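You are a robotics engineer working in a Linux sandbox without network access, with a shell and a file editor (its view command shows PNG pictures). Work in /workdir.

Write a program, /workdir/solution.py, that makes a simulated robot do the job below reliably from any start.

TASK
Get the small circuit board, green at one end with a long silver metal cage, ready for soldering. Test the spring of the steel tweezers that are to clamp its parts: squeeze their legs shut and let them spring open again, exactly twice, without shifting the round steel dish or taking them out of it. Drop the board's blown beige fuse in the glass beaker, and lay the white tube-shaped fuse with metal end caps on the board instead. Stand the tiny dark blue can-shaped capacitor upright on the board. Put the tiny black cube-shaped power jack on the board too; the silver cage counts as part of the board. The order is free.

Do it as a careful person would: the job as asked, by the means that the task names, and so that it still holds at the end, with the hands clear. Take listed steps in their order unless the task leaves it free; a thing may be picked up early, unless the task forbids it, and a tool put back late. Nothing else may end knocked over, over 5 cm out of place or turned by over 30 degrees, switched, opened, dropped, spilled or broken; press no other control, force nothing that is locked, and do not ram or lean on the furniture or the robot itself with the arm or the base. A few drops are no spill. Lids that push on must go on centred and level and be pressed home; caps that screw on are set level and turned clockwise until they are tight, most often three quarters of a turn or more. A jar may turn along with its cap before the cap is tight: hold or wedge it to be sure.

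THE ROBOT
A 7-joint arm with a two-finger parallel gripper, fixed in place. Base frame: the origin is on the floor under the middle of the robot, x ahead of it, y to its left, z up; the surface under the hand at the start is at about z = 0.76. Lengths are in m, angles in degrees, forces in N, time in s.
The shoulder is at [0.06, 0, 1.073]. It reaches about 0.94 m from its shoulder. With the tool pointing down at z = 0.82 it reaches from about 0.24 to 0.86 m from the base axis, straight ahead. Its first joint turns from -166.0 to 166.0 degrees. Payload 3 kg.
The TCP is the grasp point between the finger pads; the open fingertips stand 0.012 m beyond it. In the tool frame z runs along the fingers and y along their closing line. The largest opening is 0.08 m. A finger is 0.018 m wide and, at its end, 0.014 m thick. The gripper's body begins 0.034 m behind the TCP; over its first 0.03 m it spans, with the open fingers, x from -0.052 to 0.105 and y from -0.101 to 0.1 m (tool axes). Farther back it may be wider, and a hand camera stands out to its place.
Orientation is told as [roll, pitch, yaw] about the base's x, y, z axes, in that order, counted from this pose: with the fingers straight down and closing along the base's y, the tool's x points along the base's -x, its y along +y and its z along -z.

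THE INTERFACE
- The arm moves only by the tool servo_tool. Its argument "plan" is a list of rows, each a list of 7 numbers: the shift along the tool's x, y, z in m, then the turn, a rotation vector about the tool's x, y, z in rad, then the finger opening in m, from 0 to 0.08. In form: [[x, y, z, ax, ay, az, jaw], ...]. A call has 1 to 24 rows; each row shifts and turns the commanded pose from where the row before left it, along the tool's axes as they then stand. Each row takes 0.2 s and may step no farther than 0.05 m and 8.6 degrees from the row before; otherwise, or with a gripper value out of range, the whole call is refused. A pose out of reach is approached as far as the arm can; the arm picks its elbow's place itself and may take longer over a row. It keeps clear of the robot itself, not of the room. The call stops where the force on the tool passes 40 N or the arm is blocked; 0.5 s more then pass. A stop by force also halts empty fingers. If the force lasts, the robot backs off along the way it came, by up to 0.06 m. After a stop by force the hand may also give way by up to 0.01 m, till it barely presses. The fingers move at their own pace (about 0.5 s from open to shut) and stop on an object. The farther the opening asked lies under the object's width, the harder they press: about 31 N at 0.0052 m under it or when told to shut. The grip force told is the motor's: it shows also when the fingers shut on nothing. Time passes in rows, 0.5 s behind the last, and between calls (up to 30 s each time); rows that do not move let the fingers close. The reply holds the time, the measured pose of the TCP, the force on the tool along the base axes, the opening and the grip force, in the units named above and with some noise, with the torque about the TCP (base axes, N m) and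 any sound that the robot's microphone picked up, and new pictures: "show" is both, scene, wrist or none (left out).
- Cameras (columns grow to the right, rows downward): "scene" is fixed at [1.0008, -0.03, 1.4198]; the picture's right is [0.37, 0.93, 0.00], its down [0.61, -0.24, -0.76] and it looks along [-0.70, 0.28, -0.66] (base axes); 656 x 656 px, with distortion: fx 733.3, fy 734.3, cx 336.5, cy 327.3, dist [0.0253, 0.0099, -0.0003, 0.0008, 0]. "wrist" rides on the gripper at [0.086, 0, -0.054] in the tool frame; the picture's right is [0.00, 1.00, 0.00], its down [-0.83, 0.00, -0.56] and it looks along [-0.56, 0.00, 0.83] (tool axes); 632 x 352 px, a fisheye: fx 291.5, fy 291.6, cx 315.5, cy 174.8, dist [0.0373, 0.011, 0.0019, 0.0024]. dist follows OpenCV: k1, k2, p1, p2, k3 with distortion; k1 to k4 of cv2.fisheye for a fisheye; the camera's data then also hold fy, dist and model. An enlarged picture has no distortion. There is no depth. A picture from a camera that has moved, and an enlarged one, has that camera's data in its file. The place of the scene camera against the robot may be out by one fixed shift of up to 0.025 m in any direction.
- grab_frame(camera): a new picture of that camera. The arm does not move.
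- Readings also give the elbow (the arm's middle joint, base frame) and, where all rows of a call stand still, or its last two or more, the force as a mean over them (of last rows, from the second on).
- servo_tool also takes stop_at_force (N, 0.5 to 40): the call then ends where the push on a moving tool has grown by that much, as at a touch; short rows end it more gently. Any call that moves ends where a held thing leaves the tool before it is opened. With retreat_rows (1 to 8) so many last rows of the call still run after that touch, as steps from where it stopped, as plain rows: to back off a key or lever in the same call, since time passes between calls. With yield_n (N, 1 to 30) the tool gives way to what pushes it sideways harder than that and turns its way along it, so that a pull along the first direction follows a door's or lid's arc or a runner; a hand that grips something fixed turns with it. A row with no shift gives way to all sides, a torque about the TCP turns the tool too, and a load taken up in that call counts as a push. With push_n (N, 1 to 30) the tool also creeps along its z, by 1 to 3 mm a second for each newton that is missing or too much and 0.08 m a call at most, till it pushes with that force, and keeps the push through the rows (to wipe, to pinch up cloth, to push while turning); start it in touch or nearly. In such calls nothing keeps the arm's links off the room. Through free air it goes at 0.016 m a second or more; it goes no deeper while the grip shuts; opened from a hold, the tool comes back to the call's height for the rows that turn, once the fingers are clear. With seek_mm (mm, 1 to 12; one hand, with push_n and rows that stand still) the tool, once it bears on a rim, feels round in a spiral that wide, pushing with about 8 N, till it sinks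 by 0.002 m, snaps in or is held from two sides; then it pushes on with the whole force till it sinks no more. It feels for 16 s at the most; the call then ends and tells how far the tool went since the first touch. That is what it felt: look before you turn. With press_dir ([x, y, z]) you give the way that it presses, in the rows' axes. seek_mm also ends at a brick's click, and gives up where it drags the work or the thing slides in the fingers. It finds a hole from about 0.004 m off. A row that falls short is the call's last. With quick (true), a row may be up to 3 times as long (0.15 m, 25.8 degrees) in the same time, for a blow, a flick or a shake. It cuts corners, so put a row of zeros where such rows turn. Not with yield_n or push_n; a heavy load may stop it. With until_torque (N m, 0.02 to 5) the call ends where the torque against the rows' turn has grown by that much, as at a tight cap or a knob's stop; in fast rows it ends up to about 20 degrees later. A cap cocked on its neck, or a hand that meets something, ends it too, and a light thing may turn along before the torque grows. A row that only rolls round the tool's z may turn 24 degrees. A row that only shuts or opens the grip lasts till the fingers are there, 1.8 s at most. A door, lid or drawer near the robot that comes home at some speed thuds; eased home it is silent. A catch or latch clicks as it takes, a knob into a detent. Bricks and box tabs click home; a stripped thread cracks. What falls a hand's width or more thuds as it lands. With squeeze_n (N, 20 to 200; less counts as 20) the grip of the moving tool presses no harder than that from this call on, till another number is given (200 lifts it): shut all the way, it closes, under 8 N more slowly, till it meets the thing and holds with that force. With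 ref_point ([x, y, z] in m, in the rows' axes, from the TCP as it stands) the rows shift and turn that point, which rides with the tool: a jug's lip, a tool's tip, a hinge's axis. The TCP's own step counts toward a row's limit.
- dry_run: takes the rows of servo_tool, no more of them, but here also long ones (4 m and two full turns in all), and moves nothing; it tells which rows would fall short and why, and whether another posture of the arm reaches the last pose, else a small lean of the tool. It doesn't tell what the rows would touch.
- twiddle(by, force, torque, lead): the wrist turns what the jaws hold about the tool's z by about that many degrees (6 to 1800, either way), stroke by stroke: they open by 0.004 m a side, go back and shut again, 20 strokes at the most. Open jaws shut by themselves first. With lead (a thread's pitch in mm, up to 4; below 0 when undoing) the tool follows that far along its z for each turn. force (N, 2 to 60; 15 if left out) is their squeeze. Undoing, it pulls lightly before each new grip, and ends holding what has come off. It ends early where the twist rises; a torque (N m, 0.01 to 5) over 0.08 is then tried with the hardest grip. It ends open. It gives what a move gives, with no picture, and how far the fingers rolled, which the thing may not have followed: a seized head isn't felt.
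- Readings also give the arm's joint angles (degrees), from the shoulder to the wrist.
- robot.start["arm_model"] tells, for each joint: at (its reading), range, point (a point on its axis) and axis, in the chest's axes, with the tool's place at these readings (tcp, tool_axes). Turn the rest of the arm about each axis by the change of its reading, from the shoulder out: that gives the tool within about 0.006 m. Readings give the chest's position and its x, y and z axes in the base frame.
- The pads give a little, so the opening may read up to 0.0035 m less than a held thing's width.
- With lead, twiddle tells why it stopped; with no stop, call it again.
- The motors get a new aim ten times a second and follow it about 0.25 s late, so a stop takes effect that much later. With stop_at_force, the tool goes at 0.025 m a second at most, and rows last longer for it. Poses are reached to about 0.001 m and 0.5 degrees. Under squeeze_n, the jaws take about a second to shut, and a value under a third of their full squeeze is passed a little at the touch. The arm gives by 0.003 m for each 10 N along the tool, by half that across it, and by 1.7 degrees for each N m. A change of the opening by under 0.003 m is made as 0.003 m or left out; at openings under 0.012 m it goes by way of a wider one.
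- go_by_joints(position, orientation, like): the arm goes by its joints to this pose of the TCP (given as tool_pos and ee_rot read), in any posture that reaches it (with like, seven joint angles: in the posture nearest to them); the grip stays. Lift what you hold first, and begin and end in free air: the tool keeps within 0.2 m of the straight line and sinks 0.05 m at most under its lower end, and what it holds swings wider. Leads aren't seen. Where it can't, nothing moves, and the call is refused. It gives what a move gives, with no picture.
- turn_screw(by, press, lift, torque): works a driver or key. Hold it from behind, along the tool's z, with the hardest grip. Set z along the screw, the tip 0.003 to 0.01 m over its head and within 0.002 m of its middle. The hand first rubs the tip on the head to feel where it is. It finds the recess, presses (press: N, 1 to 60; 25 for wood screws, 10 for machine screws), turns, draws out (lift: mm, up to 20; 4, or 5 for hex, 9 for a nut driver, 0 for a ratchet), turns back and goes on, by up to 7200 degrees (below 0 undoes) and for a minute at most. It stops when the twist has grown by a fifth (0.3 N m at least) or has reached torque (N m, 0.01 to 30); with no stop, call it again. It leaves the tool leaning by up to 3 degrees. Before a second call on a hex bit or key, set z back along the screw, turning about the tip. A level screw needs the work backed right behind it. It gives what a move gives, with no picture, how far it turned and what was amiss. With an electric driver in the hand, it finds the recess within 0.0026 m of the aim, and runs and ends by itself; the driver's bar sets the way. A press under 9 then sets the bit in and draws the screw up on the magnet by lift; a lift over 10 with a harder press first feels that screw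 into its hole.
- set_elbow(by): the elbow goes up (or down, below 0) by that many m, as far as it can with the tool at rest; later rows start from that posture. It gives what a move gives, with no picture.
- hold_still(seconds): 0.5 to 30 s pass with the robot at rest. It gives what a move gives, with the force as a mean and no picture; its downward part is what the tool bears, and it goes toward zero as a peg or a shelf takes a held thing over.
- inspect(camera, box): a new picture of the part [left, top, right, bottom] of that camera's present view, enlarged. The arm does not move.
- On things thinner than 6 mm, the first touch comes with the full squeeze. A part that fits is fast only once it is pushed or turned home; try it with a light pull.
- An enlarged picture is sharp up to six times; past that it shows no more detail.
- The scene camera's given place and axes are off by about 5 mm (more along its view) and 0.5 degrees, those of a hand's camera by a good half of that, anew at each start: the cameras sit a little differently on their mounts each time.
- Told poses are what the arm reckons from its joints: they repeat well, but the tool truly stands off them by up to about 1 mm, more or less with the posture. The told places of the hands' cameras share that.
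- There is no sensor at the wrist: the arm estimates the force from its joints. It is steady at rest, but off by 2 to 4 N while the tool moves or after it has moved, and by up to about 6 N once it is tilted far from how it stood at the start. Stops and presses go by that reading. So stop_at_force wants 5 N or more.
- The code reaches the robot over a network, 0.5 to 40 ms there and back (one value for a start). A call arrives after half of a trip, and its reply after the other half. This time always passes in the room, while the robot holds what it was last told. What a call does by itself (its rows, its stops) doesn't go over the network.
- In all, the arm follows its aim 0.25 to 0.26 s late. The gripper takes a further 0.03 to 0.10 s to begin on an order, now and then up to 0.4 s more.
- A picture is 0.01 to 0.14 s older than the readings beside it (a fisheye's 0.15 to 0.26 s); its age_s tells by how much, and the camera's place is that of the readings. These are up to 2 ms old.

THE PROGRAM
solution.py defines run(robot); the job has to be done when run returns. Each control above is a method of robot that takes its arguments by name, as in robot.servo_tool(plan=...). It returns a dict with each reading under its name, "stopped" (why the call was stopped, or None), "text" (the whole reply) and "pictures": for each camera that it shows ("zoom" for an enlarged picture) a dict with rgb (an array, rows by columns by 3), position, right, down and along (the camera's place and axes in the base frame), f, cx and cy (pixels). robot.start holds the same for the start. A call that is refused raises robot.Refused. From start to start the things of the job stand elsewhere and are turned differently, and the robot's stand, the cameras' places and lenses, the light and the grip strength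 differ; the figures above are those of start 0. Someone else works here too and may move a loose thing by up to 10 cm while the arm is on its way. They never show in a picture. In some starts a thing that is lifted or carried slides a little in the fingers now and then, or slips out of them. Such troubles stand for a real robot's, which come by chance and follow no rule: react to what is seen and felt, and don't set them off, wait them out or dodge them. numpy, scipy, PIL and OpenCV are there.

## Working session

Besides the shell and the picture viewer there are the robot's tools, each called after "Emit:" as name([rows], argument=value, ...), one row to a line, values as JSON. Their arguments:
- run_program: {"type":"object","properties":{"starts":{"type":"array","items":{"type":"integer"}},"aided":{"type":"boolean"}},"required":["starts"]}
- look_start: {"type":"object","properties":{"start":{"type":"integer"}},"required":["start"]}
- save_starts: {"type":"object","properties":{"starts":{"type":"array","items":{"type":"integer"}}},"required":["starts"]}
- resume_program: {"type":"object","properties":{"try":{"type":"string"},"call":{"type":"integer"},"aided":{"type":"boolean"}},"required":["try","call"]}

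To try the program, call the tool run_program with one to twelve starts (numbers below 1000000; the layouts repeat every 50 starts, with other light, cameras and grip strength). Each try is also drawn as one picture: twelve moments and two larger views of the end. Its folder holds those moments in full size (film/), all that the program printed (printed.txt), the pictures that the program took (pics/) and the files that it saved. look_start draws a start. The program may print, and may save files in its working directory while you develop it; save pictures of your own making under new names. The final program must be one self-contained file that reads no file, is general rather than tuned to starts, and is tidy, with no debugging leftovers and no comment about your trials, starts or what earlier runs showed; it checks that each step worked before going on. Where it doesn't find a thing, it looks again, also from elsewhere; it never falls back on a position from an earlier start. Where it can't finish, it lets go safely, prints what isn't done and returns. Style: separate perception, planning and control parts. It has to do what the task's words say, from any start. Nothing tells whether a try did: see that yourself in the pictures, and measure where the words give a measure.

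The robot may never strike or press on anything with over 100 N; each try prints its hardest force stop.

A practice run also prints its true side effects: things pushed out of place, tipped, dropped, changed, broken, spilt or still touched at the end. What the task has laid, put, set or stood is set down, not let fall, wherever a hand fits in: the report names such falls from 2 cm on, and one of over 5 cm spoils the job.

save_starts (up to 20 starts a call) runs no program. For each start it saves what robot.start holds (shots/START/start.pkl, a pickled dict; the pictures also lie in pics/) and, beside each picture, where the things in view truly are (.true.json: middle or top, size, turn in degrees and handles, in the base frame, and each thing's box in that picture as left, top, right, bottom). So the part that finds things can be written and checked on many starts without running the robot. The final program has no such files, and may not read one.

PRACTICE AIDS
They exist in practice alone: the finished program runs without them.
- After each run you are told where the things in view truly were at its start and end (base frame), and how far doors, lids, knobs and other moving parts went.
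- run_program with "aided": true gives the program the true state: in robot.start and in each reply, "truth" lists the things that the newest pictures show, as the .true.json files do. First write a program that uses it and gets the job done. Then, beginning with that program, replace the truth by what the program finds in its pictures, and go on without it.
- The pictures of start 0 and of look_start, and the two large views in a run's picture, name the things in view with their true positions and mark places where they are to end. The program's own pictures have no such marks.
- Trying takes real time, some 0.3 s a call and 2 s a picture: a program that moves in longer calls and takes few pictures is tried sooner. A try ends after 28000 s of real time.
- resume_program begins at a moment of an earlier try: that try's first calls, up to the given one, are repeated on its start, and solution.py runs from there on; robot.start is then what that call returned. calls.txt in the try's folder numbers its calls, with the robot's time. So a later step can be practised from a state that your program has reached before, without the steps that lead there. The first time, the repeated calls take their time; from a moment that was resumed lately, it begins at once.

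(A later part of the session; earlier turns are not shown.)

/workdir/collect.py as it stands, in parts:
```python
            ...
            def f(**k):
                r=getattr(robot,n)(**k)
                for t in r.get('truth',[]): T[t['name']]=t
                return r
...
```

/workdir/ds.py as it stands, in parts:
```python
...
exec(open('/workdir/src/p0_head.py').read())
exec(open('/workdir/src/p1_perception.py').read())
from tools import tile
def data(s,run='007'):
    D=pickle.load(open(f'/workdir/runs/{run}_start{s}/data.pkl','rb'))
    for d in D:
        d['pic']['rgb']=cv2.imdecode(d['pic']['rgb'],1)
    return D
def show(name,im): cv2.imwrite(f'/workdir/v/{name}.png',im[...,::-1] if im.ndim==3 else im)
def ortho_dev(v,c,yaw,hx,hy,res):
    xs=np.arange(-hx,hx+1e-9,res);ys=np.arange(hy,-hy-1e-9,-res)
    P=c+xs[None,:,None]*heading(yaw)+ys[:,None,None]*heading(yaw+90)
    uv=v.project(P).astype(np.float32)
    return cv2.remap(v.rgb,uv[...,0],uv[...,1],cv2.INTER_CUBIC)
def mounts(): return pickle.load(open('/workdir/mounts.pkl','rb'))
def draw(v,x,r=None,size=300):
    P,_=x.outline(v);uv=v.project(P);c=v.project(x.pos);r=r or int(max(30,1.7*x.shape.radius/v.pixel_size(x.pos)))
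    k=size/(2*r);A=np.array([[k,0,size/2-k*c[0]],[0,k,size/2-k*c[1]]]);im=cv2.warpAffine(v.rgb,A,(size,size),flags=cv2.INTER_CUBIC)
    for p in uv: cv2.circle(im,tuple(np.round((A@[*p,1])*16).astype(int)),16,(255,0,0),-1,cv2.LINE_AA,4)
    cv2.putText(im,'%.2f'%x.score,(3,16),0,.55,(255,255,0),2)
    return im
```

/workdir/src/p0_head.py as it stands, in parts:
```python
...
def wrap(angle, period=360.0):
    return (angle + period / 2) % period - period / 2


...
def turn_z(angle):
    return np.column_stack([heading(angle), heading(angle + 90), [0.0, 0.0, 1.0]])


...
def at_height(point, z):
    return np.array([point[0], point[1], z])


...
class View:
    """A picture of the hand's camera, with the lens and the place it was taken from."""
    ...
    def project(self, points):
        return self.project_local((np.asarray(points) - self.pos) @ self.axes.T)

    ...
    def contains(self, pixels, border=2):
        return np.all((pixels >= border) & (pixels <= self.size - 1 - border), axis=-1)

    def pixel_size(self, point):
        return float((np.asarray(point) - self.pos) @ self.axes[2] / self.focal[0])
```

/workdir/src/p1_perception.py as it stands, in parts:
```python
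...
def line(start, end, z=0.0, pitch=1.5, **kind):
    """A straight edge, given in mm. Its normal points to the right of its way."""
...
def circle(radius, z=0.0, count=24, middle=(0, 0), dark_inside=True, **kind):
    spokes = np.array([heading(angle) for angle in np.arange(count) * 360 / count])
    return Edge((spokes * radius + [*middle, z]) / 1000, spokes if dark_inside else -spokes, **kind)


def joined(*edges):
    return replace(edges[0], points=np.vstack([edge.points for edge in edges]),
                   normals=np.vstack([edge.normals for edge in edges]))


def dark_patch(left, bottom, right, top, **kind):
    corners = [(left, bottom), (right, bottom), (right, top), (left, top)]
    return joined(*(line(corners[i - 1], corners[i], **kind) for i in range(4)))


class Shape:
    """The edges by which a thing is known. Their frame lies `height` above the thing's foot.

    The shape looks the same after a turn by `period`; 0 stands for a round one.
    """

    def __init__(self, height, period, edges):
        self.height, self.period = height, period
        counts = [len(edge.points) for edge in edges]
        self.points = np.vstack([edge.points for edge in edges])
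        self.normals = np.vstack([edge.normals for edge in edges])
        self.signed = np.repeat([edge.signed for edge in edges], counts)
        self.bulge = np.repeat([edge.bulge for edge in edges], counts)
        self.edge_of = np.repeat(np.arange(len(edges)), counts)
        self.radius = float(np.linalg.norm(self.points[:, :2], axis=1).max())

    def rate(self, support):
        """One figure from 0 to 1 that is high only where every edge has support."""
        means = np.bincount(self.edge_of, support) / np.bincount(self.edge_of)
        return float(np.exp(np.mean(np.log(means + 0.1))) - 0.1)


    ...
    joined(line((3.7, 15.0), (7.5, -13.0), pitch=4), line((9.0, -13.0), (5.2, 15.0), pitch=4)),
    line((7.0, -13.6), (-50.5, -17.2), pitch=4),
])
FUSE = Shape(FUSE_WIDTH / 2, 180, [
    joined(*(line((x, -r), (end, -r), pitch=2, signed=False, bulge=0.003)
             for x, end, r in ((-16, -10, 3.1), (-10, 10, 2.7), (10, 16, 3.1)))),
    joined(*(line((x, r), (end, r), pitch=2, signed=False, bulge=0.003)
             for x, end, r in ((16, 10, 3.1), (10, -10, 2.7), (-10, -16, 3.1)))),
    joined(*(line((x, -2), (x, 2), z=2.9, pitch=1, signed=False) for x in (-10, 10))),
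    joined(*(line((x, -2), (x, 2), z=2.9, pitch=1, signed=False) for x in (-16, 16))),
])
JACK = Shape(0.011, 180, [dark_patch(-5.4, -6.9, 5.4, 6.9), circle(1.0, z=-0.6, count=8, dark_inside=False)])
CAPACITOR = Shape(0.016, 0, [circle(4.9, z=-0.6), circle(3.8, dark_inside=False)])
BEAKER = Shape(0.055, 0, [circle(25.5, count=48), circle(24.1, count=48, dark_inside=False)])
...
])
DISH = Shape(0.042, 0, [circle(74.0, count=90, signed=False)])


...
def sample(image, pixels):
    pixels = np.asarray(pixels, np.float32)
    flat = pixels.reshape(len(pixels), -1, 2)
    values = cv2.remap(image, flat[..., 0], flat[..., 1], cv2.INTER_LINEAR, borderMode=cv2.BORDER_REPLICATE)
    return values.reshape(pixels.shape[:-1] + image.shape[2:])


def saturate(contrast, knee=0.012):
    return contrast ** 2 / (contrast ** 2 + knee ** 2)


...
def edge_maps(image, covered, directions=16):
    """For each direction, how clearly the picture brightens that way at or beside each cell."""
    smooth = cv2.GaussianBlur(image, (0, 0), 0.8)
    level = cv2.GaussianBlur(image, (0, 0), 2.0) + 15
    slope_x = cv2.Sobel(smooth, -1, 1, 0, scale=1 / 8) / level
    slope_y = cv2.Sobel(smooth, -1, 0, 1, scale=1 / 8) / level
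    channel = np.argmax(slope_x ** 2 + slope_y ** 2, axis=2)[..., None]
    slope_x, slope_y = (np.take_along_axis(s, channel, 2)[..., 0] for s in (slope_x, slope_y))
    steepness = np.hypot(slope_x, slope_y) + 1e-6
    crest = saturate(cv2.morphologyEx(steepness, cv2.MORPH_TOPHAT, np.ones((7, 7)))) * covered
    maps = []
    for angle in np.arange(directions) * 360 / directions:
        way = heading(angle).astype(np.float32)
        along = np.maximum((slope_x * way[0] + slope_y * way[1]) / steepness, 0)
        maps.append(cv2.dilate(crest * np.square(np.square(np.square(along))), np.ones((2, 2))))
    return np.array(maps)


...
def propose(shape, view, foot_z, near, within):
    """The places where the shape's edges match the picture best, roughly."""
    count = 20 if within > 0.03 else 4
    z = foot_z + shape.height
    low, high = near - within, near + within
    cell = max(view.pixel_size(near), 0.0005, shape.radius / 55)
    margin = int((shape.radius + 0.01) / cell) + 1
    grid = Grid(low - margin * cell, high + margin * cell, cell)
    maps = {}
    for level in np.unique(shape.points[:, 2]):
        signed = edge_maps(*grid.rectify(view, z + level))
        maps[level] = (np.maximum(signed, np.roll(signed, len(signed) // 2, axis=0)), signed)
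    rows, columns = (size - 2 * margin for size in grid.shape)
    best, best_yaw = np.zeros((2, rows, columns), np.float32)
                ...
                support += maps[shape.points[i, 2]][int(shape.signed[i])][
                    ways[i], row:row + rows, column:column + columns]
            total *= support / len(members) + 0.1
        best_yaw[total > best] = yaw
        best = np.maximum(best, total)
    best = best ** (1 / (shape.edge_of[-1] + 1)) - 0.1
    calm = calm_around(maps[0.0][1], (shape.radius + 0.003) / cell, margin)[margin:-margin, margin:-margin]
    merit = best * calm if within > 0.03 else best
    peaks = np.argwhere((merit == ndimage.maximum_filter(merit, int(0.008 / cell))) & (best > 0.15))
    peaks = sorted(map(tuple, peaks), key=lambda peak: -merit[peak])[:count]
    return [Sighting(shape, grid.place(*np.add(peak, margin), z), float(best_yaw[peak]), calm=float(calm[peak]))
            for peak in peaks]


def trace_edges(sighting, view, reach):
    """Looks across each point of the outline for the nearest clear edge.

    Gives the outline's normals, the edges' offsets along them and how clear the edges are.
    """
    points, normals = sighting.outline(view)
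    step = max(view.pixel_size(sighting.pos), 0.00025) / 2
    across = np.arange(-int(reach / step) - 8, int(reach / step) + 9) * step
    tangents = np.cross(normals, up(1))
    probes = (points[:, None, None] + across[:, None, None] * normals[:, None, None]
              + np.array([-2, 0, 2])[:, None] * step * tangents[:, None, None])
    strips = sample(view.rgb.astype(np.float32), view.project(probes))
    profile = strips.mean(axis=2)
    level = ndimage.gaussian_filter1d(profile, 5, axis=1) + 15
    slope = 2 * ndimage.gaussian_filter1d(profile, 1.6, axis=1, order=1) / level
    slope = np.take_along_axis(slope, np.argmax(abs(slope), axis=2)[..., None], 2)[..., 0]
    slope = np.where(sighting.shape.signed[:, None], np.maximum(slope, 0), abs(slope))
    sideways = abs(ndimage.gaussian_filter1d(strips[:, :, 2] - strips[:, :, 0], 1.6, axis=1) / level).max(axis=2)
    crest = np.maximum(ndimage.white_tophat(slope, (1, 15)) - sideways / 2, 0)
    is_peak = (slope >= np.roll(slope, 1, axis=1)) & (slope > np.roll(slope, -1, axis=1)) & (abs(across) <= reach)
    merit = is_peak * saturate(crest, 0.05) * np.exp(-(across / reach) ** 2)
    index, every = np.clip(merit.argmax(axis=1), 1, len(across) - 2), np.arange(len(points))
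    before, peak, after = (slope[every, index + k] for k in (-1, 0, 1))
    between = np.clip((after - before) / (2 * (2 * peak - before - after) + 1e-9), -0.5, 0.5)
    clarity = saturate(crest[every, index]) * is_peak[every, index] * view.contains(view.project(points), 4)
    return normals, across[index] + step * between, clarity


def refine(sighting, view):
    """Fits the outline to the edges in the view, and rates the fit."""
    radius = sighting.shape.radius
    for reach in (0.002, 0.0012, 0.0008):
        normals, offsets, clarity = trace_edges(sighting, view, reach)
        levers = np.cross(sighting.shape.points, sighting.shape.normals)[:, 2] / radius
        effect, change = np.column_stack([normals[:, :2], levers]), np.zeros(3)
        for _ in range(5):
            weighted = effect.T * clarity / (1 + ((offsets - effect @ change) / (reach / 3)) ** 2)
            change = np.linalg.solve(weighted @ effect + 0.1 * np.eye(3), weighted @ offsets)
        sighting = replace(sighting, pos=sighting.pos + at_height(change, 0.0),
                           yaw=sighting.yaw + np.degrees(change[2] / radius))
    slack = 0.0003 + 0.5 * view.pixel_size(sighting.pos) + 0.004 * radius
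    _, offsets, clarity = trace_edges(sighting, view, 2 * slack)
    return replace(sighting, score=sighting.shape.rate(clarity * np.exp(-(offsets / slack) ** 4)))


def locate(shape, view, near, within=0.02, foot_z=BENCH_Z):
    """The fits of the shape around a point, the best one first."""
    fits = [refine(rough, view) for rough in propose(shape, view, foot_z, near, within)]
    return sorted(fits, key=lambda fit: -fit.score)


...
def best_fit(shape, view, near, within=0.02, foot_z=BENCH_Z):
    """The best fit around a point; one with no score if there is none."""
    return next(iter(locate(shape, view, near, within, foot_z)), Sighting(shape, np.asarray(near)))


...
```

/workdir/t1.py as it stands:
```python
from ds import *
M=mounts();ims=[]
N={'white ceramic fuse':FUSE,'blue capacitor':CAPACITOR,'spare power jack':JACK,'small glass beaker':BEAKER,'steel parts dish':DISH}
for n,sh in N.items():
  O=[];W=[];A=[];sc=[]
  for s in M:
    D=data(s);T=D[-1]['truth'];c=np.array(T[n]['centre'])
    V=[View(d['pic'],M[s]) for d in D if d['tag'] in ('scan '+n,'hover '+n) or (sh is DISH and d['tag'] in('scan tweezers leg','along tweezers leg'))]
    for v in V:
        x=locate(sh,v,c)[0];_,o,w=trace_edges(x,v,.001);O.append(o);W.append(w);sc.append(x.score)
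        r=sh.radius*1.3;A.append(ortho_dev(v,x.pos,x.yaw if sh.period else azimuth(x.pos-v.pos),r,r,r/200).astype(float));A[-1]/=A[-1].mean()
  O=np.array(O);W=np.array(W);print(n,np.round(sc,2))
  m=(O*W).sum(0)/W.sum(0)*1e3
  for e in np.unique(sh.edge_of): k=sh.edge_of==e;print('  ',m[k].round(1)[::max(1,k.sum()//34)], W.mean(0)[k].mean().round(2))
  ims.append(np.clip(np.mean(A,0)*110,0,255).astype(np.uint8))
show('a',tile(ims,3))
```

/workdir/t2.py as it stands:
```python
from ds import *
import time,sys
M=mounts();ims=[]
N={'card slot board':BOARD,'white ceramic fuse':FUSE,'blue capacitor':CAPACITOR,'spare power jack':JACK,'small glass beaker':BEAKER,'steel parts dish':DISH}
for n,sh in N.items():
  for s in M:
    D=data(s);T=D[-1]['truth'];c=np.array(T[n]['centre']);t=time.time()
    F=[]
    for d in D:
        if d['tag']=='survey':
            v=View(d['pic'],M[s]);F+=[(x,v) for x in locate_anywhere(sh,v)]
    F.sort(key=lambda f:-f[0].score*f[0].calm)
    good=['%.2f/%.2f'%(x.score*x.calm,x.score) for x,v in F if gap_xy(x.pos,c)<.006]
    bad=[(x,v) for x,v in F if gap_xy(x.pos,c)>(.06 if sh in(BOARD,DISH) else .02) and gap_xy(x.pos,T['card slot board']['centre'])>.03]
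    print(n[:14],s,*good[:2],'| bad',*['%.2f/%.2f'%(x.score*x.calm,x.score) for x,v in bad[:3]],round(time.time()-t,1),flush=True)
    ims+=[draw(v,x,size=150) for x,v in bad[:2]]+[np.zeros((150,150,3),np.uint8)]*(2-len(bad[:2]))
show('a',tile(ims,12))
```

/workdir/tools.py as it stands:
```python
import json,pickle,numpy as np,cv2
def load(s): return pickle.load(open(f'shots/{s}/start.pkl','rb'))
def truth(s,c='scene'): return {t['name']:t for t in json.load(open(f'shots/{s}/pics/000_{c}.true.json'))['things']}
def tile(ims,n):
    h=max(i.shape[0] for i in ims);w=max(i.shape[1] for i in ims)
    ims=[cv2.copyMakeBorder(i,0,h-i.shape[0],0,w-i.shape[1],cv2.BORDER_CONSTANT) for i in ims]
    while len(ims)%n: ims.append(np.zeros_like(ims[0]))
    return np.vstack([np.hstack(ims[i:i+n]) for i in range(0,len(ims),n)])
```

View /workdir/v/a.png

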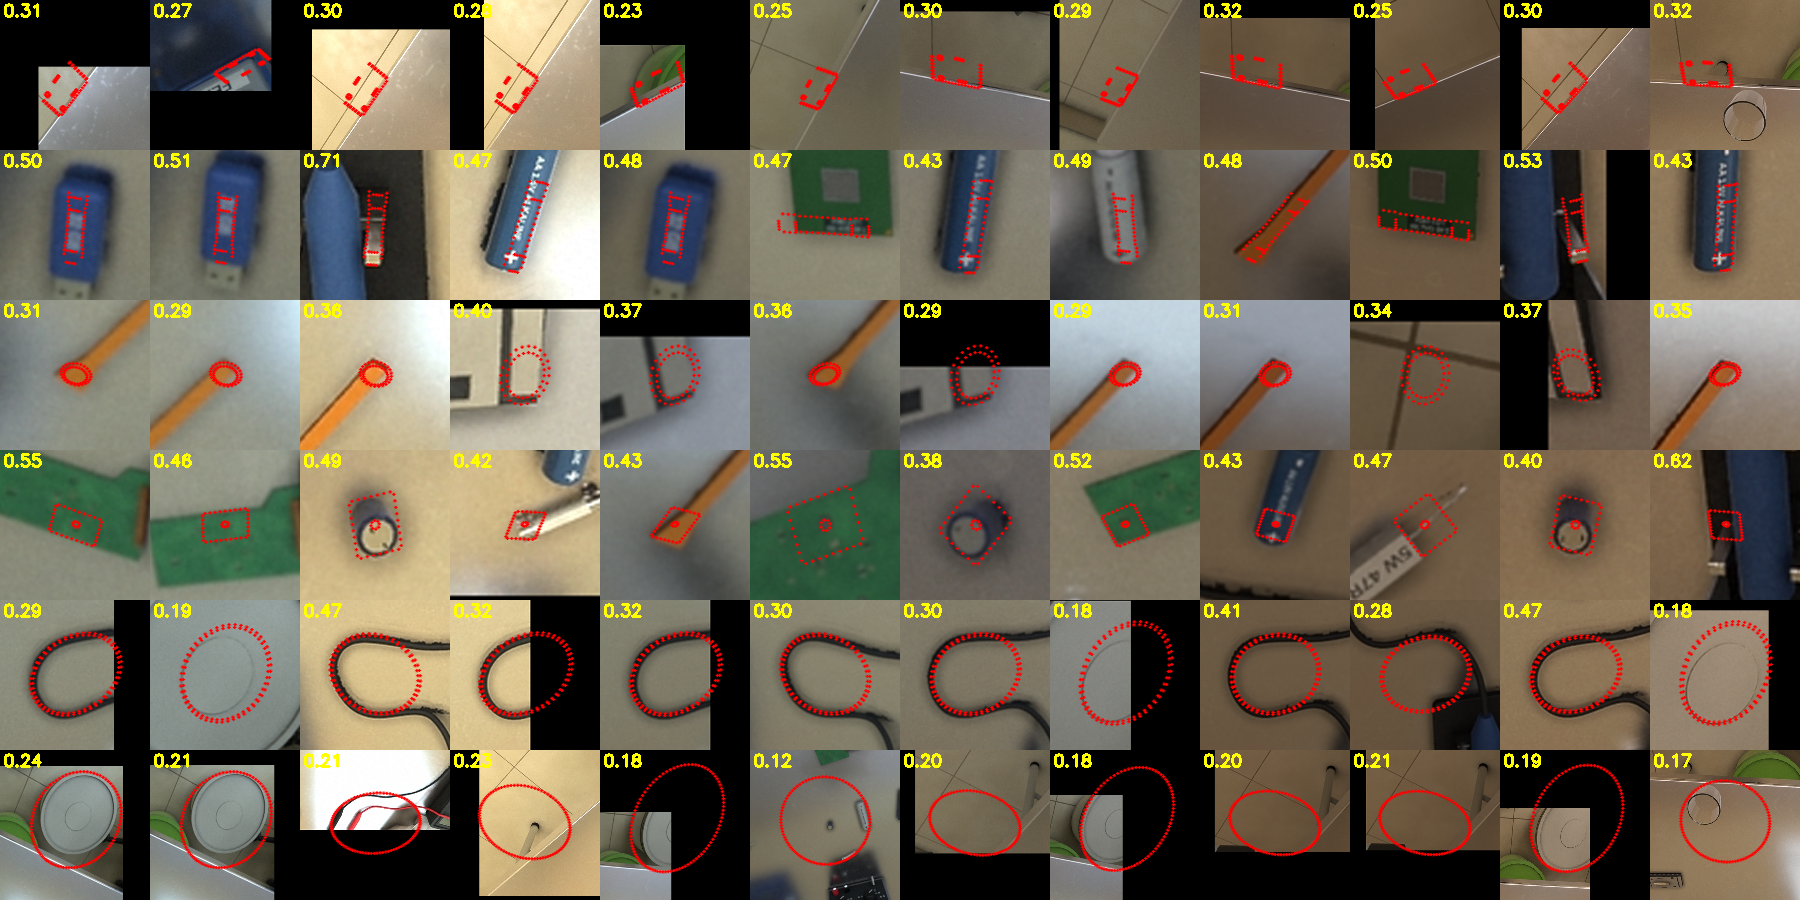

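```bash
cd /workdir && cat > t3.py <<'E'
from ds import *
M=mounts();ims=[];np.set_printoptions(linewidth=200,suppress=True)
n='white ceramic fuse'
for s in (2,4):
    D=data(s);T=D[-1]['truth'];c=np.array(T[n]['centre'])
    for d in D:
        v=View(d['pic'],M[s])
        if d['tag'] in('survey','scan '+n) and v.contains(v.project(c),10) and (d['tag']=='survey' or len(ims)%6<5):
            x=best_fit(FUSE,v,c,.005);ims+=[draw(v,x),draw(v,replace(x,shape=Shape(0,0,[circle(16,count=1)])))]
            _,o,w=trace_edges(x,v,.0013);print(s,d['tag'],x.score);print((o*1e4).round().astype(int));print((w*10).round().astype(int))
show('a',tile(ims,6))
E
python t3.py
```

```text
2 survey 0.5062654144326124
[  5   6 -36  -2   0  -1  -1  -2  -2  -1  -1  -1  -1 -39   3   5 -38  12 -39  -2   0  -1   0  -1  -3  -3  -3   0   0 -38 -39 -39  -2  -3 -36 -36 -36   2   2   1   2 -36 -36  -3   1 -36 -36   2]
[ 6  9  0 10 10 10 10 10 10 10 10 10 10  0  2  0  0  5  0 10 10 10 10 10 10 10 10 10 10  0  0  0 10  7  0  0  0  8  6  7  4  0  0 10  3  0  0  9]
2 scan white ceramic fuse 0.6709311958622001
[  0   1   1  -3  -3  -3  -3  -3  -3  -3  -2  -3  -3   1   1   0   0  -3   0   0  -2  12  -2  -2   0  -7 -22  11   0  -1   0   0 -22  -1  -1 -22   1   1   0 -24   0   0 -24  -1   0  -1 -24   2]
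[10 10 10 10 10 10  9  9  9 10  9 10  9 10 10 10 10  7  9  7  8  5  9  9  8  5  0  6  7 10 10 10  0 10  2  0 10 10  9  0 10  2  0 10 10  9  0 10]
2 scan white ceramic fuse 0.6543547570393203
[  0   1   2  -1  -1  -2  -2  -2  -1  -2  -2  -2  -2   1   1   2 -10   0  -1 -22  -1  -1 -11 -11  12  -8  -7 -22   0  -1  -1   0  -1  -1  -1 -22   1   0   0 -22   1 -11 -22  -2  -1   1 -23   1]
[10 10 10 10 10  9  9 10  9 10 10 10  9 10 10 10  0  9  9  0  2  7  0  9  6  4  1  0  8 10 10 10  9 10 10  0 10 10 10  0 10  1  0 10 10  9  0 10]
2 scan white ceramic fuse 0.5958110552006846
[  1   1   1  -3  -3  -3  -3  -4  -3  -4  -3  -4   7   0   1   0   0   1   0  -1  -2  -1  -1  -1  -3  -1  -1  -1  -2   0   0   1 -23  -1 -23 -23   1   0 -23 -25 -24 -23 -24  -3   0   2 -23   2]
[10 10 10 10 10 10 10 10 10 10 10 10  1 10 10 10 10  9 10  8  9  9  9  8  8  7  9  8  9 10 10 10  0 10  0  0 10 10  0  0  0  0  0 10 10  6  0 10]
2 scan white ceramic fuse 0.5381963444818361
[ -1   0   1  -2  -1  -1  -1   1   2   3   3   5   5  11  13  -2  -3   0   1 -11 -11   6 -11  -9  -6  -7  -4  -3  -2   1   7 -23  -1   0 -25 -23   1 -23 -23   1   0  -1  -4   0   1 -23 -23   0]
[10 10 10  9 10  9  9  9  9 10 10  9  9 10 10  7  0  8  8 10  9  7  9 10  9  9  9  8  8  9  9  0 10 10  0  0 10  0  0  2 10  9  5 10  9  0  0 10]
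4 survey 0.3811857947251225
[-37 -37 -10   7   6   5   4   2   1   0  -2  -3  -3 -34  -4  -7 -10 -34 -34  11   7   5   1   3   1  -1  -1   0   2   1   0   0   1 -34 -34   0 -34   7   7 -34 -34 -36  -2  -1   3   3 -34 -34]
[ 0  0  4 10 10 10 10 10 10 10 10 10 10  0  9  5 10  0  0 10 10 10 10 10 10 10 10 10 10 10 10 10  1  0  0  5  0  5  1  0  0  0 10 10  4 10  0  0]
4 scan white ceramic fuse 0.5940952488545873
[  0   0   1  -6  -5  -5  -5  -5  -5  -4  -5  -3   5   0   0   0   0   0   0  10  -1  10  11  -1  -1  -1  -1   0   0  -1  -1   0  -1  -1 -23 -23   2   0 -22 -22   1  -2 -22  -2   0   0 -22   2]
[10 10 10  9  9  9  9  9  9  9  9  9  2 10 10 10  9 10 10  4  8 10  9 10 10 10 10 10 10 10 10 10  5  9  0  0 10 10  0  0 10  7  0 10 10  2  0 10]
4 scan white ceramic fuse 0.6912318403127863
[ -1  -2   0   3   3   3   3   3   3   3   3   3   4  -1  -1  -1   1   1   0   1  12  12   3   1   0  10   0   1   2   1   0 -22  -1  -2  -1 -22   3   0   0 -22   2   1 -24  -1   0  12   1   2]
[10 10 10 10  9 10 10 10 10 10 10  9  8 10 10 10 10 10 10  7  1  9  2  9 10 10  9 10 10 10 10  0 10 10 10  0 10  9  9  0 10  4  0 10 10  9  1 10]
4 scan white ceramic fuse 0.46220581272005945
[  0   0   2  -4  -4  -5  -4  -4  -4  -3  -4  -4 -23   0   0   1  -9 -10  -9 -25  -2  -2  -2  -2  -2  -2  -2  -2  -2   4   3 -10 -23  -3 -23 -24   2   0 -23 -23   1  -1 -25 -23 -25   6 -23 -25]
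[10 10 10  9 10 10 10 10  9  9  9 10  0 10 10 10 10 10 10  0  9  9  9 10 10 10 10 10 10 10  7 10  0 10  0  0 10 10  0  0 10  9  0  0  0  0  0  0]
4 scan white ceramic fuse 0.6758913122020133
[  0   1   0  -4  -5  -5  -4  -5  -3  -4  -4  -4  -4   1   1   0   0  -1   0  -1  10  10  12  -1  -1  -1  -1  -1  -1  -1   0  -1  -2  -1 -23 -23   2   1 -25 -25   1  -1 -25  -2  -1   1 -23   1]
[10 10 10  9  9  8  9  9  9  9  9  9  9 10 10 10 10 10 10  5  7  9  9 10 10  9 10 10 10 10 10 10 10 10  0  0 10 10  0  0 10  8  0 10 10  8  0 10]
```

View /workdir/v/a.png

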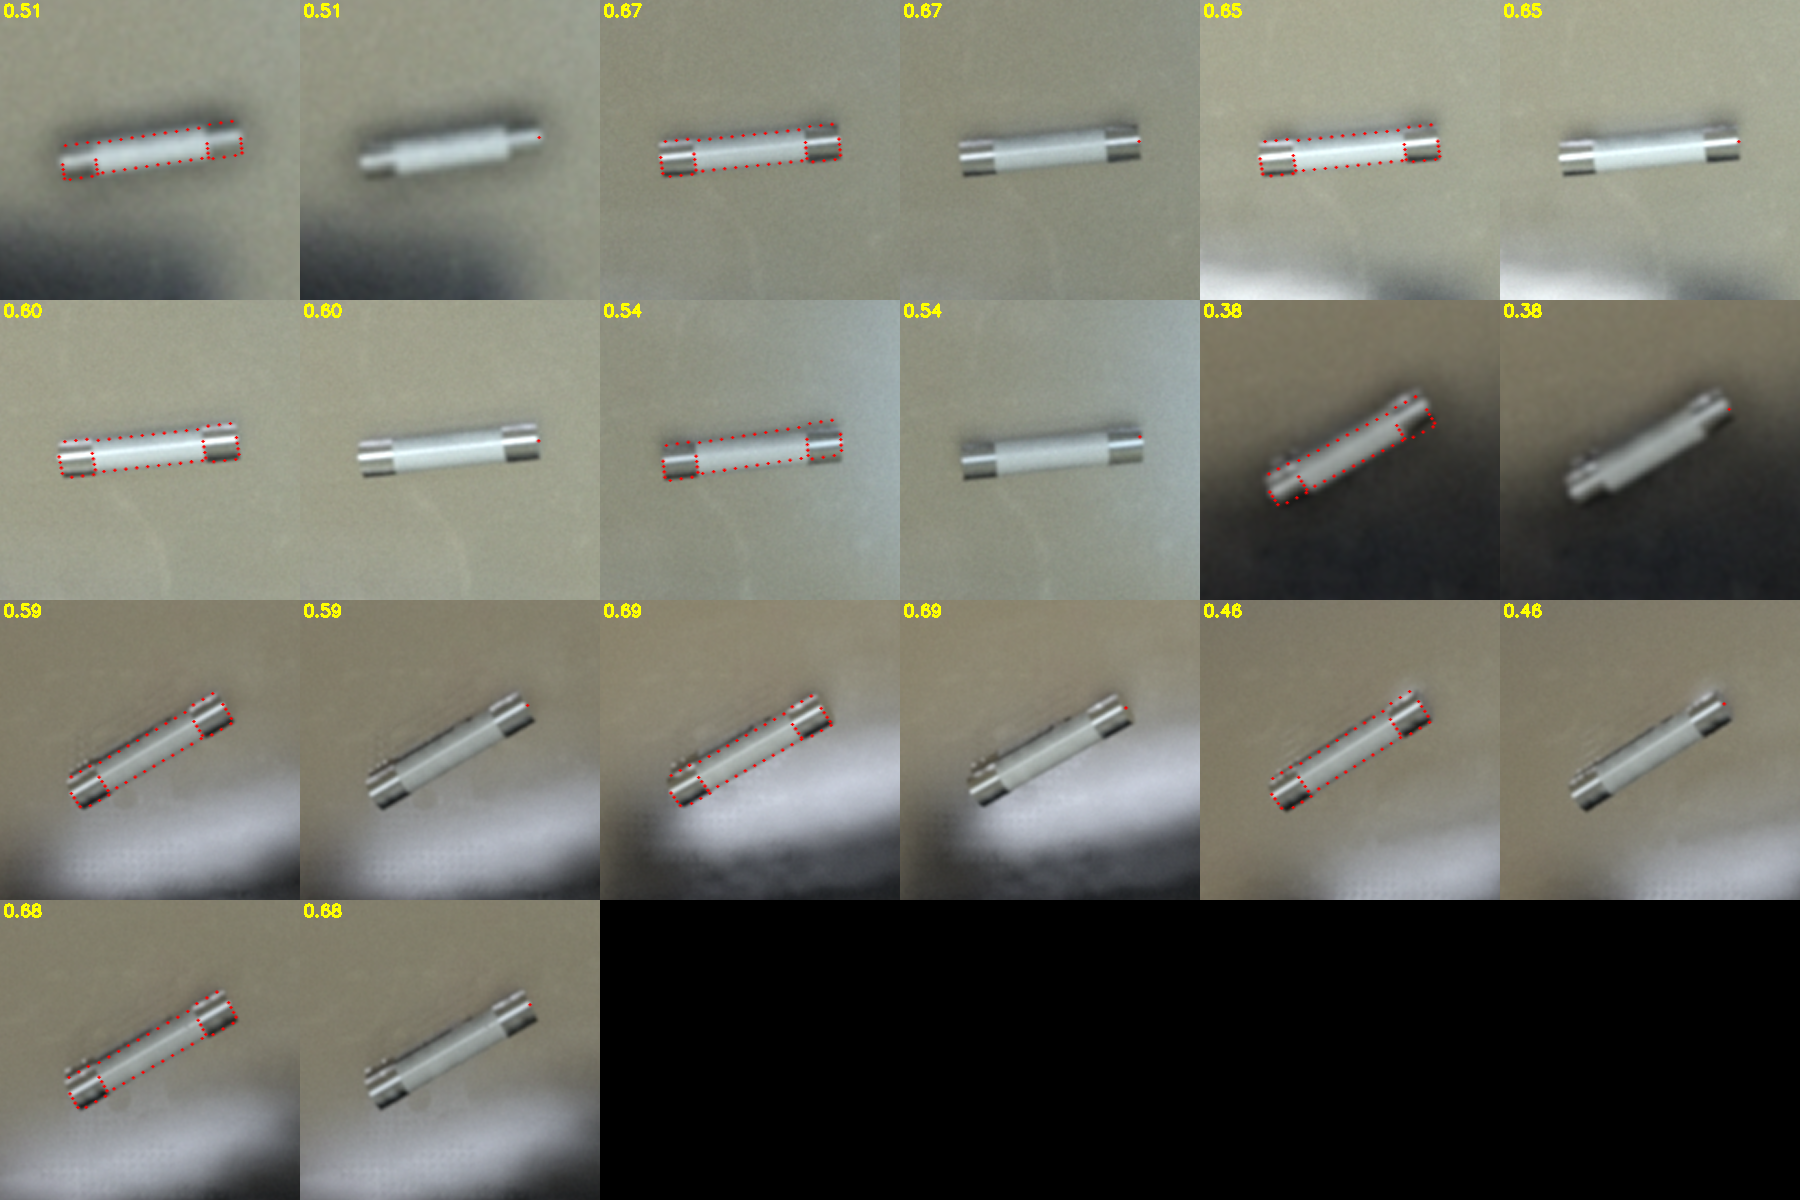

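```bash
cd /workdir && python - <<'E'
s=open('/workdir/src/p1_perception.py').read()
s=s.replace('''    crest = np.maximum(ndimage.white_tophat(slope, (1, 15)) - sideways / 2, 0)
''','''    crest = ndimage.white_tophat(slope, (1, 15)) * slope / np.hypot(slope, sideways + 1e-9)
''')
s=s.replace('''    The shape looks the same after a turn by `period`; 0 stands for a round one.
    """

    def __init__(self, height, period, edges):
        self.height, self.period = height, period
''','''    The shape looks the same after a turn by `period`; 0 stands for a round one. Along each of
    the `plain` lines its colour does not change.
    """

    def __init__(self, height, period, edges, plain=()):
        self.height, self.period, self.plain = height, period, plain
''')
s=s.replace('''for x in (-16, 16))),
])
JACK = Shape(0.011, 180, [dark_patch(-5.4, -6.9, 5.4, 6.9), circle(1.0, z=-0.6, count=8, dark_inside=False)])''','''for x in (-16, 16))),
], plain=[line((-8, y), (8, y), z=2.4, pitch=0.7) for y in (-1.3, 0, 1.3)])
JACK = Shape(0.011, 180, [dark_patch(-5.4, -6.9, 5.4, 6.9), circle(1.0, z=-0.6, count=8, dark_inside=False)],
             plain=[dark_patch(-4.1, -5.2, 4.1, 5.2)])''')
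s=s.replace('''    return replace(sighting, score=sighting.shape.rate(clarity * np.exp(-(offsets / slack) ** 4)))
''','''    score = sighting.shape.rate(clarity * np.exp(-(offsets / slack) ** 4))
    return replace(sighting, score=score * plainness(sighting, view))
''')
s=s.replace('''def refine(''','''def colours_along(edge, sighting, view):
    pixels = view.project(sighting.pos + edge.points @ turn_z(sighting.yaw).T)
    return sample(view.rgb, pixels[:, None])[:, 0].astype(float)


def plainness(sighting, view):
    rows = [colours_along(edge, sighting, view).mean(axis=1) for edge in sighting.shape.plain]
    unrest = np.mean([row.std() / (row.mean() + 40) for row in rows] or 0.0)
    return float(1 - 0.7 * saturate(unrest ** 2, 0.07 ** 2))


def refine(''')
s=s.replace("count = 20 if within > 0.03 else 4","count = 50 if within > 0.03 else 8").replace("ndimage.maximum_filter(merit, int(0.008 / cell))","ndimage.maximum_filter(merit, 5)")
s=s.replace("np.square(np.square(np.square(along)))","np.square(np.square(along))")
open('/workdir/src/p1_perception.py','w').write(s)
s=open('/workdir/t2.py').read()
s=s.replace("for n,sh in N.items():","for n,sh in list(N.items())[1:4]:").replace("*good[:2]","*good[:1]")
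open('/workdir/t2.py','w').write(s)
E
python t2.py; python t1.py | grep -A1 '^[wbs]' | grep -v '^   \['
```

```text
white ceramic  2 0.66/0.72 | bad 0.40/0.54 0.40/0.52 0.39/0.44 10.5
white ceramic  3 0.70/0.87 | bad 0.40/0.50 0.38/0.52 0.35/0.59 11.7
white ceramic  4 0.59/0.74 | bad 0.38/0.56 0.34/0.47 0.33/0.49 10.1
white ceramic  5 0.74/0.80 | bad 0.35/0.57 0.34/0.43 0.34/0.49 9.5
white ceramic  10 0.83/0.91 | bad 0.43/0.49 0.43/0.52 0.39/0.46 9.6
white ceramic  15 0.56/0.92 | bad 0.33/0.50 0.33/0.44 0.33/0.37 10.6
blue capacitor 2 0.38/0.54 | bad 0.25/0.35 0.24/0.36 0.23/0.33 7.5
blue capacitor 3 0.80/0.98 | bad 0.30/0.34 0.27/0.39 0.27/0.38 7.8
blue capacitor 4 0.55/0.71 | bad 0.31/0.44 0.26/0.41 0.23/0.30 6.7
blue capacitor 5 0.64/0.91 | bad 0.25/0.34 0.24/0.42 0.22/0.32 6.2
blue capacitor 10 0.46/0.61 | bad 0.26/0.44 0.25/0.35 0.24/0.37 6.6
blue capacitor 15 0.69/0.92 | bad 0.26/0.40 0.25/0.36 0.25/0.37 7.6
spare power ja 2 0.62/0.80 | bad 0.32/0.54 0.32/0.51 0.32/0.49 7.9
spare power ja 3 0.87/0.99 | bad 0.31/0.42 0.29/0.41 0.28/0.37 8.5
spare power ja 4 0.65/0.87 | bad 0.31/0.42 0.31/0.55 0.31/0.46 8.0
spare power ja 5 0.72/0.87 | bad 0.32/0.47 0.30/0.33 0.29/0.52 8.3
spare power ja 10 0.85/0.99 | bad 0.30/0.48 0.29/0.45 0.29/0.36 7.4
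spare power ja 15 0.85/0.99 | bad 0.34/0.43 0.33/0.44 0.32/0.47 8.0
white ceramic fuse [0.79 0.72 0.79 0.72 0.92 0.89 0.87 0.92 0.93 0.76 0.82 0.7  0.78 0.76
 0.71 0.78 0.84 0.74 0.9  0.86 0.92 0.86 0.9  0.86 0.81 0.8  0.77]
--
blue capacitor [0.87 0.83 0.94 0.84 0.79 0.93 0.85 0.95 0.94 0.77 0.94 0.85 0.95 0.93
 0.81 0.93 0.86 0.97 0.97 0.79 0.78 0.82 0.88 0.84 0.93 0.88 0.95 0.93
--
spare power jack [0.96 0.88 0.96 0.97 0.89 0.99 0.97 0.99 0.99 0.89 0.99 0.96 0.98 0.99
 0.84 0.99 0.97 0.99 0.99 0.87 1.   0.98 1.   1.   0.86 0.99 0.97 0.99
--
small glass beaker [0.95 0.85 0.88 0.84 0.89 0.82 0.87 0.83 0.92 0.84 0.91 0.83]
--
steel parts dish [0.7  0.9  0.36 0.96 0.98 0.31 0.79 0.75 0.32 0.84 0.86 0.34 0.95 0.94
 0.47 0.95 0.95 0.46]
```

```bash
cd /workdir && cat > t3.py <<'E'
from ds import *
M=mounts();ims=[];np.set_printoptions(linewidth=200,suppress=True)
for s in (2,4,10):
    D=data(s);T=D[-1]['truth'];c=at_height(T['steel parts dish']['centre'],.781);yaw=T['card slot board']['yaw']
    dish=best_fit(DISH,View([d for d in D if d['tag']=='scan tweezers leg'][0]['pic'],M[s]),c)
    for d in D:
        if 'tweezers' in d['tag']:
            v=View(d['pic'],M[s]);im=ortho_dev(v,at_height(dish.pos,.781),yaw,.075,.016,.00016);im=np.clip(im*(130/im.mean()),0,255).astype(np.uint8)
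            for k in range(-70,71,10): cv2.line(im,(int((75+k)/.16),0),(int((75+k)/.16),8),(255,0,0))
            for k in range(-15,16,5): cv2.line(im,(0,int((16-k)/.16)),(12,int((16-k)/.16)),(255,0,0))
            ims.append(im)
show('a',tile(ims,2))
E
python t3.py
```

```text
(no output)
```

View /workdir/v/a.png

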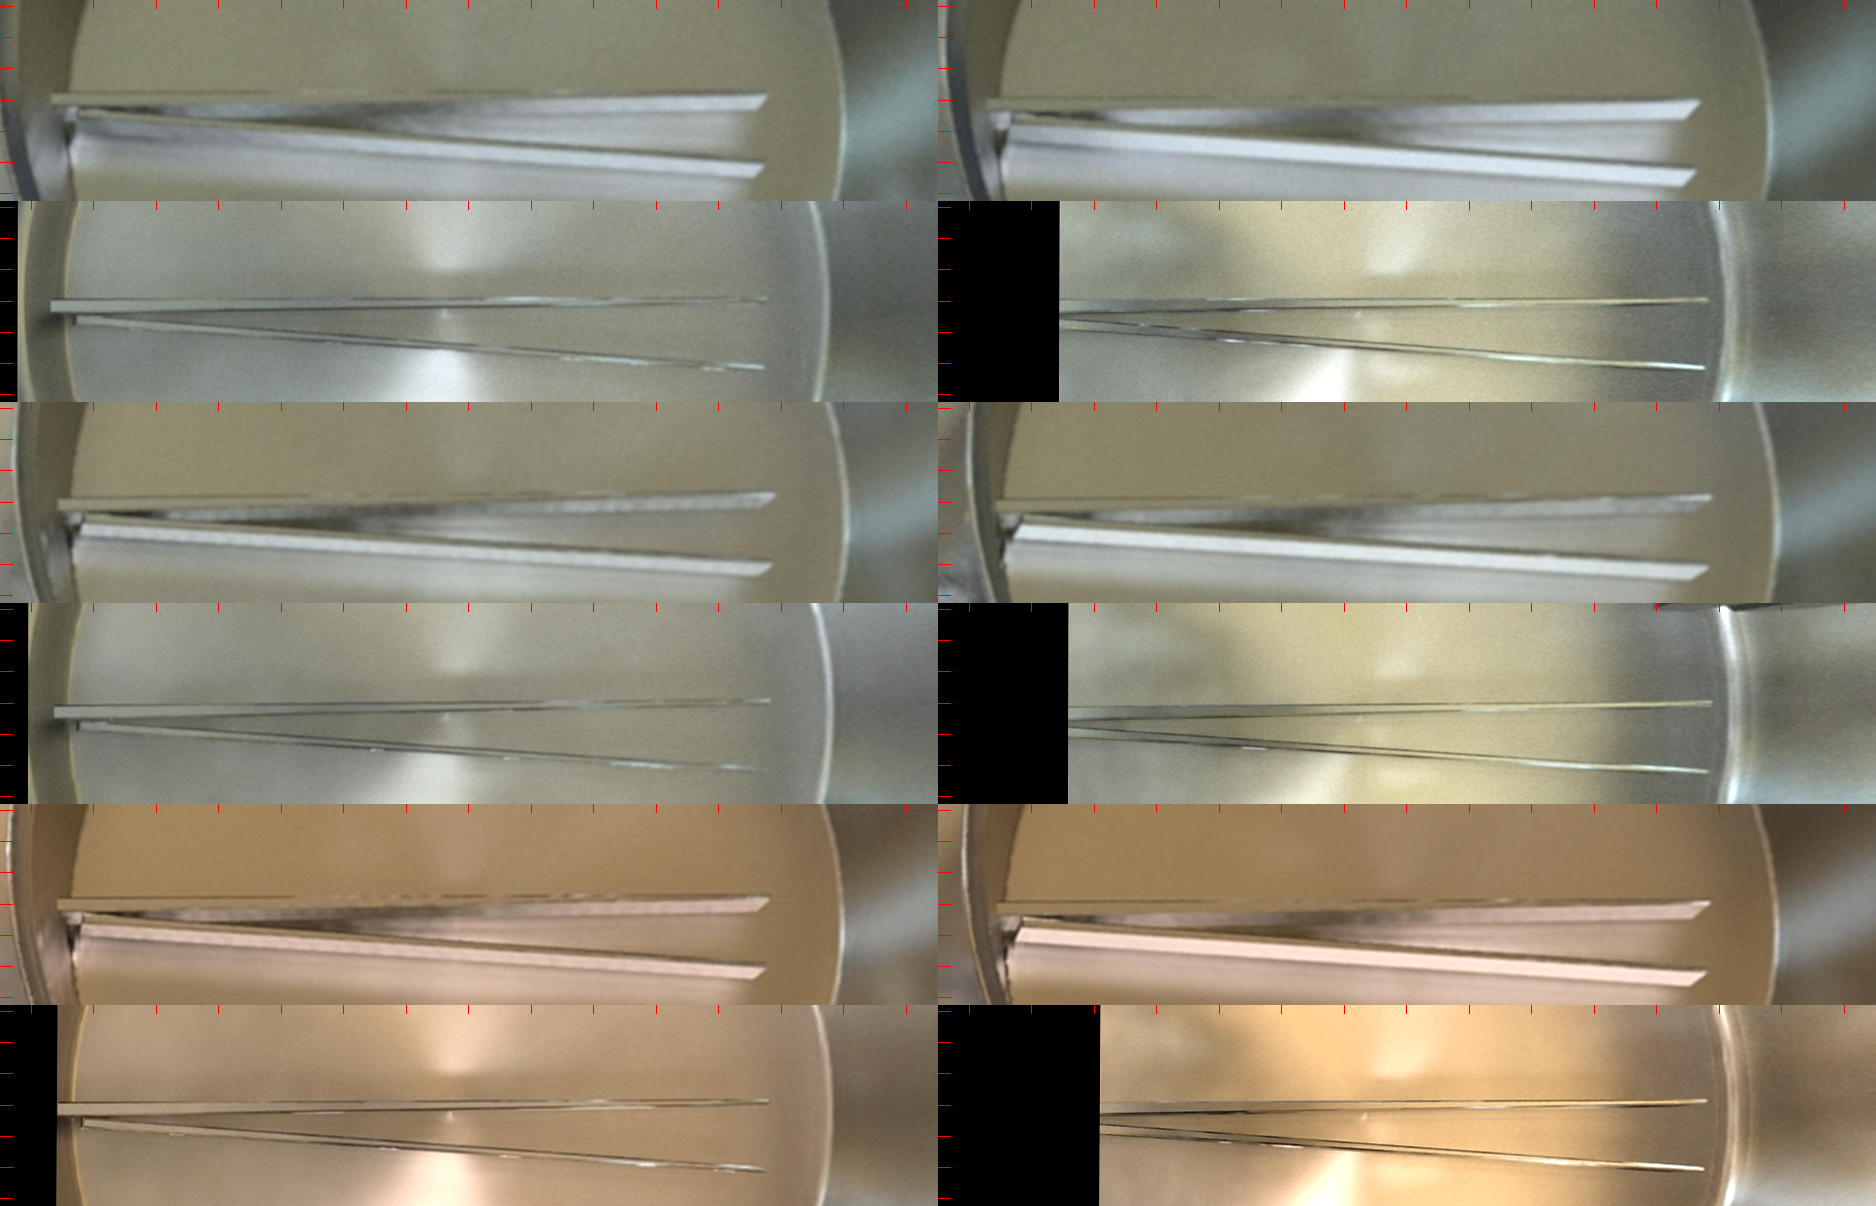

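```bash
cd /workdir && python - <<'E'
s=open('/workdir/src/p1_perception.py').read()
s=s.replace('''DISH = Shape(0.042, 0, [circle(74.0, count=90, signed=False)])
''','''DISH = Shape(0.042, 0, [circle(74.0, count=90, signed=False)], cell=0.0013)
# The frame of the tweezers lies where their legs meet when shut, with x toward their tips.
TWEEZERS = Shape(0.006, 360, [
    joined(line((-50, 1.2), (46, 1.2), pitch=4, signed=False), line((-50, -0.7), (46, 0.65), pitch=4, signed=False)),
    joined(line((-50, -2.4), (46, -9.35), pitch=4, signed=False), line((-50, -3.6), (46, -10.0), pitch=4, signed=False)),
], cell=0.0003)
''')
s=s.replace("def __init__(self, height, period, edges, plain=()):\n        self.height, self.period, self.plain = height, period, plain","def __init__(self, height, period, edges, plain=(), cell=0.0005):\n        self.height, self.period, self.plain, self.cell = height, period, plain, cell")
s=s.replace("the `plain` lines its colour does not change.","the `plain` lines its colour does not change. It is searched for in steps of `cell`.")
s=s.replace("max(view.pixel_size(near), 0.0005, shape.radius / 55)","max(view.pixel_size(near), shape.cell)")
s=s.replace("""    line((7.0, -13.6), (-50.5, -17.2), pitch=4),
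])""","""    line((7.0, -13.6), (-50.5, -17.2), pitch=4),
], cell=0.001)""")
open('/workdir/src/p1_perception.py','w').write(s)
E
cat > t3.py <<'E'
from ds import *
import time
M=mounts();ims=[];np.set_printoptions(linewidth=200,suppress=True)
for s in M:
    D=data(s);T=D[-1]['truth'];c=at_height(T['steel parts dish']['centre'],.781);yaw=T['card slot board']['yaw']
    dish=best_fit(DISH,View([d for d in D if d['tag']=='scan tweezers leg'][0]['pic'],M[s]),c);t=time.time()
    print(s,end=' ')
    for d in D:
        if 'tweezers' in d['tag']:
            v=View(d['pic'],M[s]);F=locate(TWEEZERS,v,dish.pos,.015,.775);x=F[0]
            o=[f.score for f in F if abs(wrap(f.yaw-x.yaw))>2]
            print('|',((x.pos-dish.pos)@turn_z(yaw)*1e3).round(1)[:2],round(wrap(x.yaw-yaw),1),round(x.score,2),np.round(o[:1],2),end=' ')
    print(round(time.time()-t,1))
E
python t3.py
```

```text
2 | [1.  0.2] 0.1 0.75 [] | [-2.6 -0.6] -0.3 0.74 [] | [-4.6 -0.4] 0.0 0.83 [] | [-2.9 -0.6] -0.1 0.89 [] 2.1
3 | [-1.6 -0.1] 0.1 0.87 [] | [ 1.8 -0.3] 0.1 0.86 [] | [-5.5  0.7] 0.0 0.9 [] | [-3.3  0.9] 0.0 0.96 [] 2.1
4 | [-14.   -2.1] 0.2 0.72 [] | [ 0.9 -2.9] 1.8 0.65 [] | [-4.1 -2.3] 0.7 0.85 [] | [ 3.6 -2.9] 0.3 0.91 [] 2.4
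5 | [-1.2 -0.6] 1.4 0.72 [] | [-2.3 -0.3] -0.0 0.76 [] | [-2.2  0.2] 0.3 0.82 [] | [2.5 0.1] 0.1 0.91 [] 2.5
10 | [-1.8 -0.1] 0.1 0.83 [] | [ 0.6 -0.8] 0.1 0.81 [] | [-2.4 -0.5] 0.1 0.9 [] | [-0.4 -0.4] 0.0 0.93 [] 2.2
15 | [-3. -0.] -0.2 0.85 [] | [-2.5 -0.3] -0.3 0.83 [] | [-0.9  0.1] 0.1 0.91 [] | [-0.1 -0.8] -0.0 0.95 [] 2.0
```

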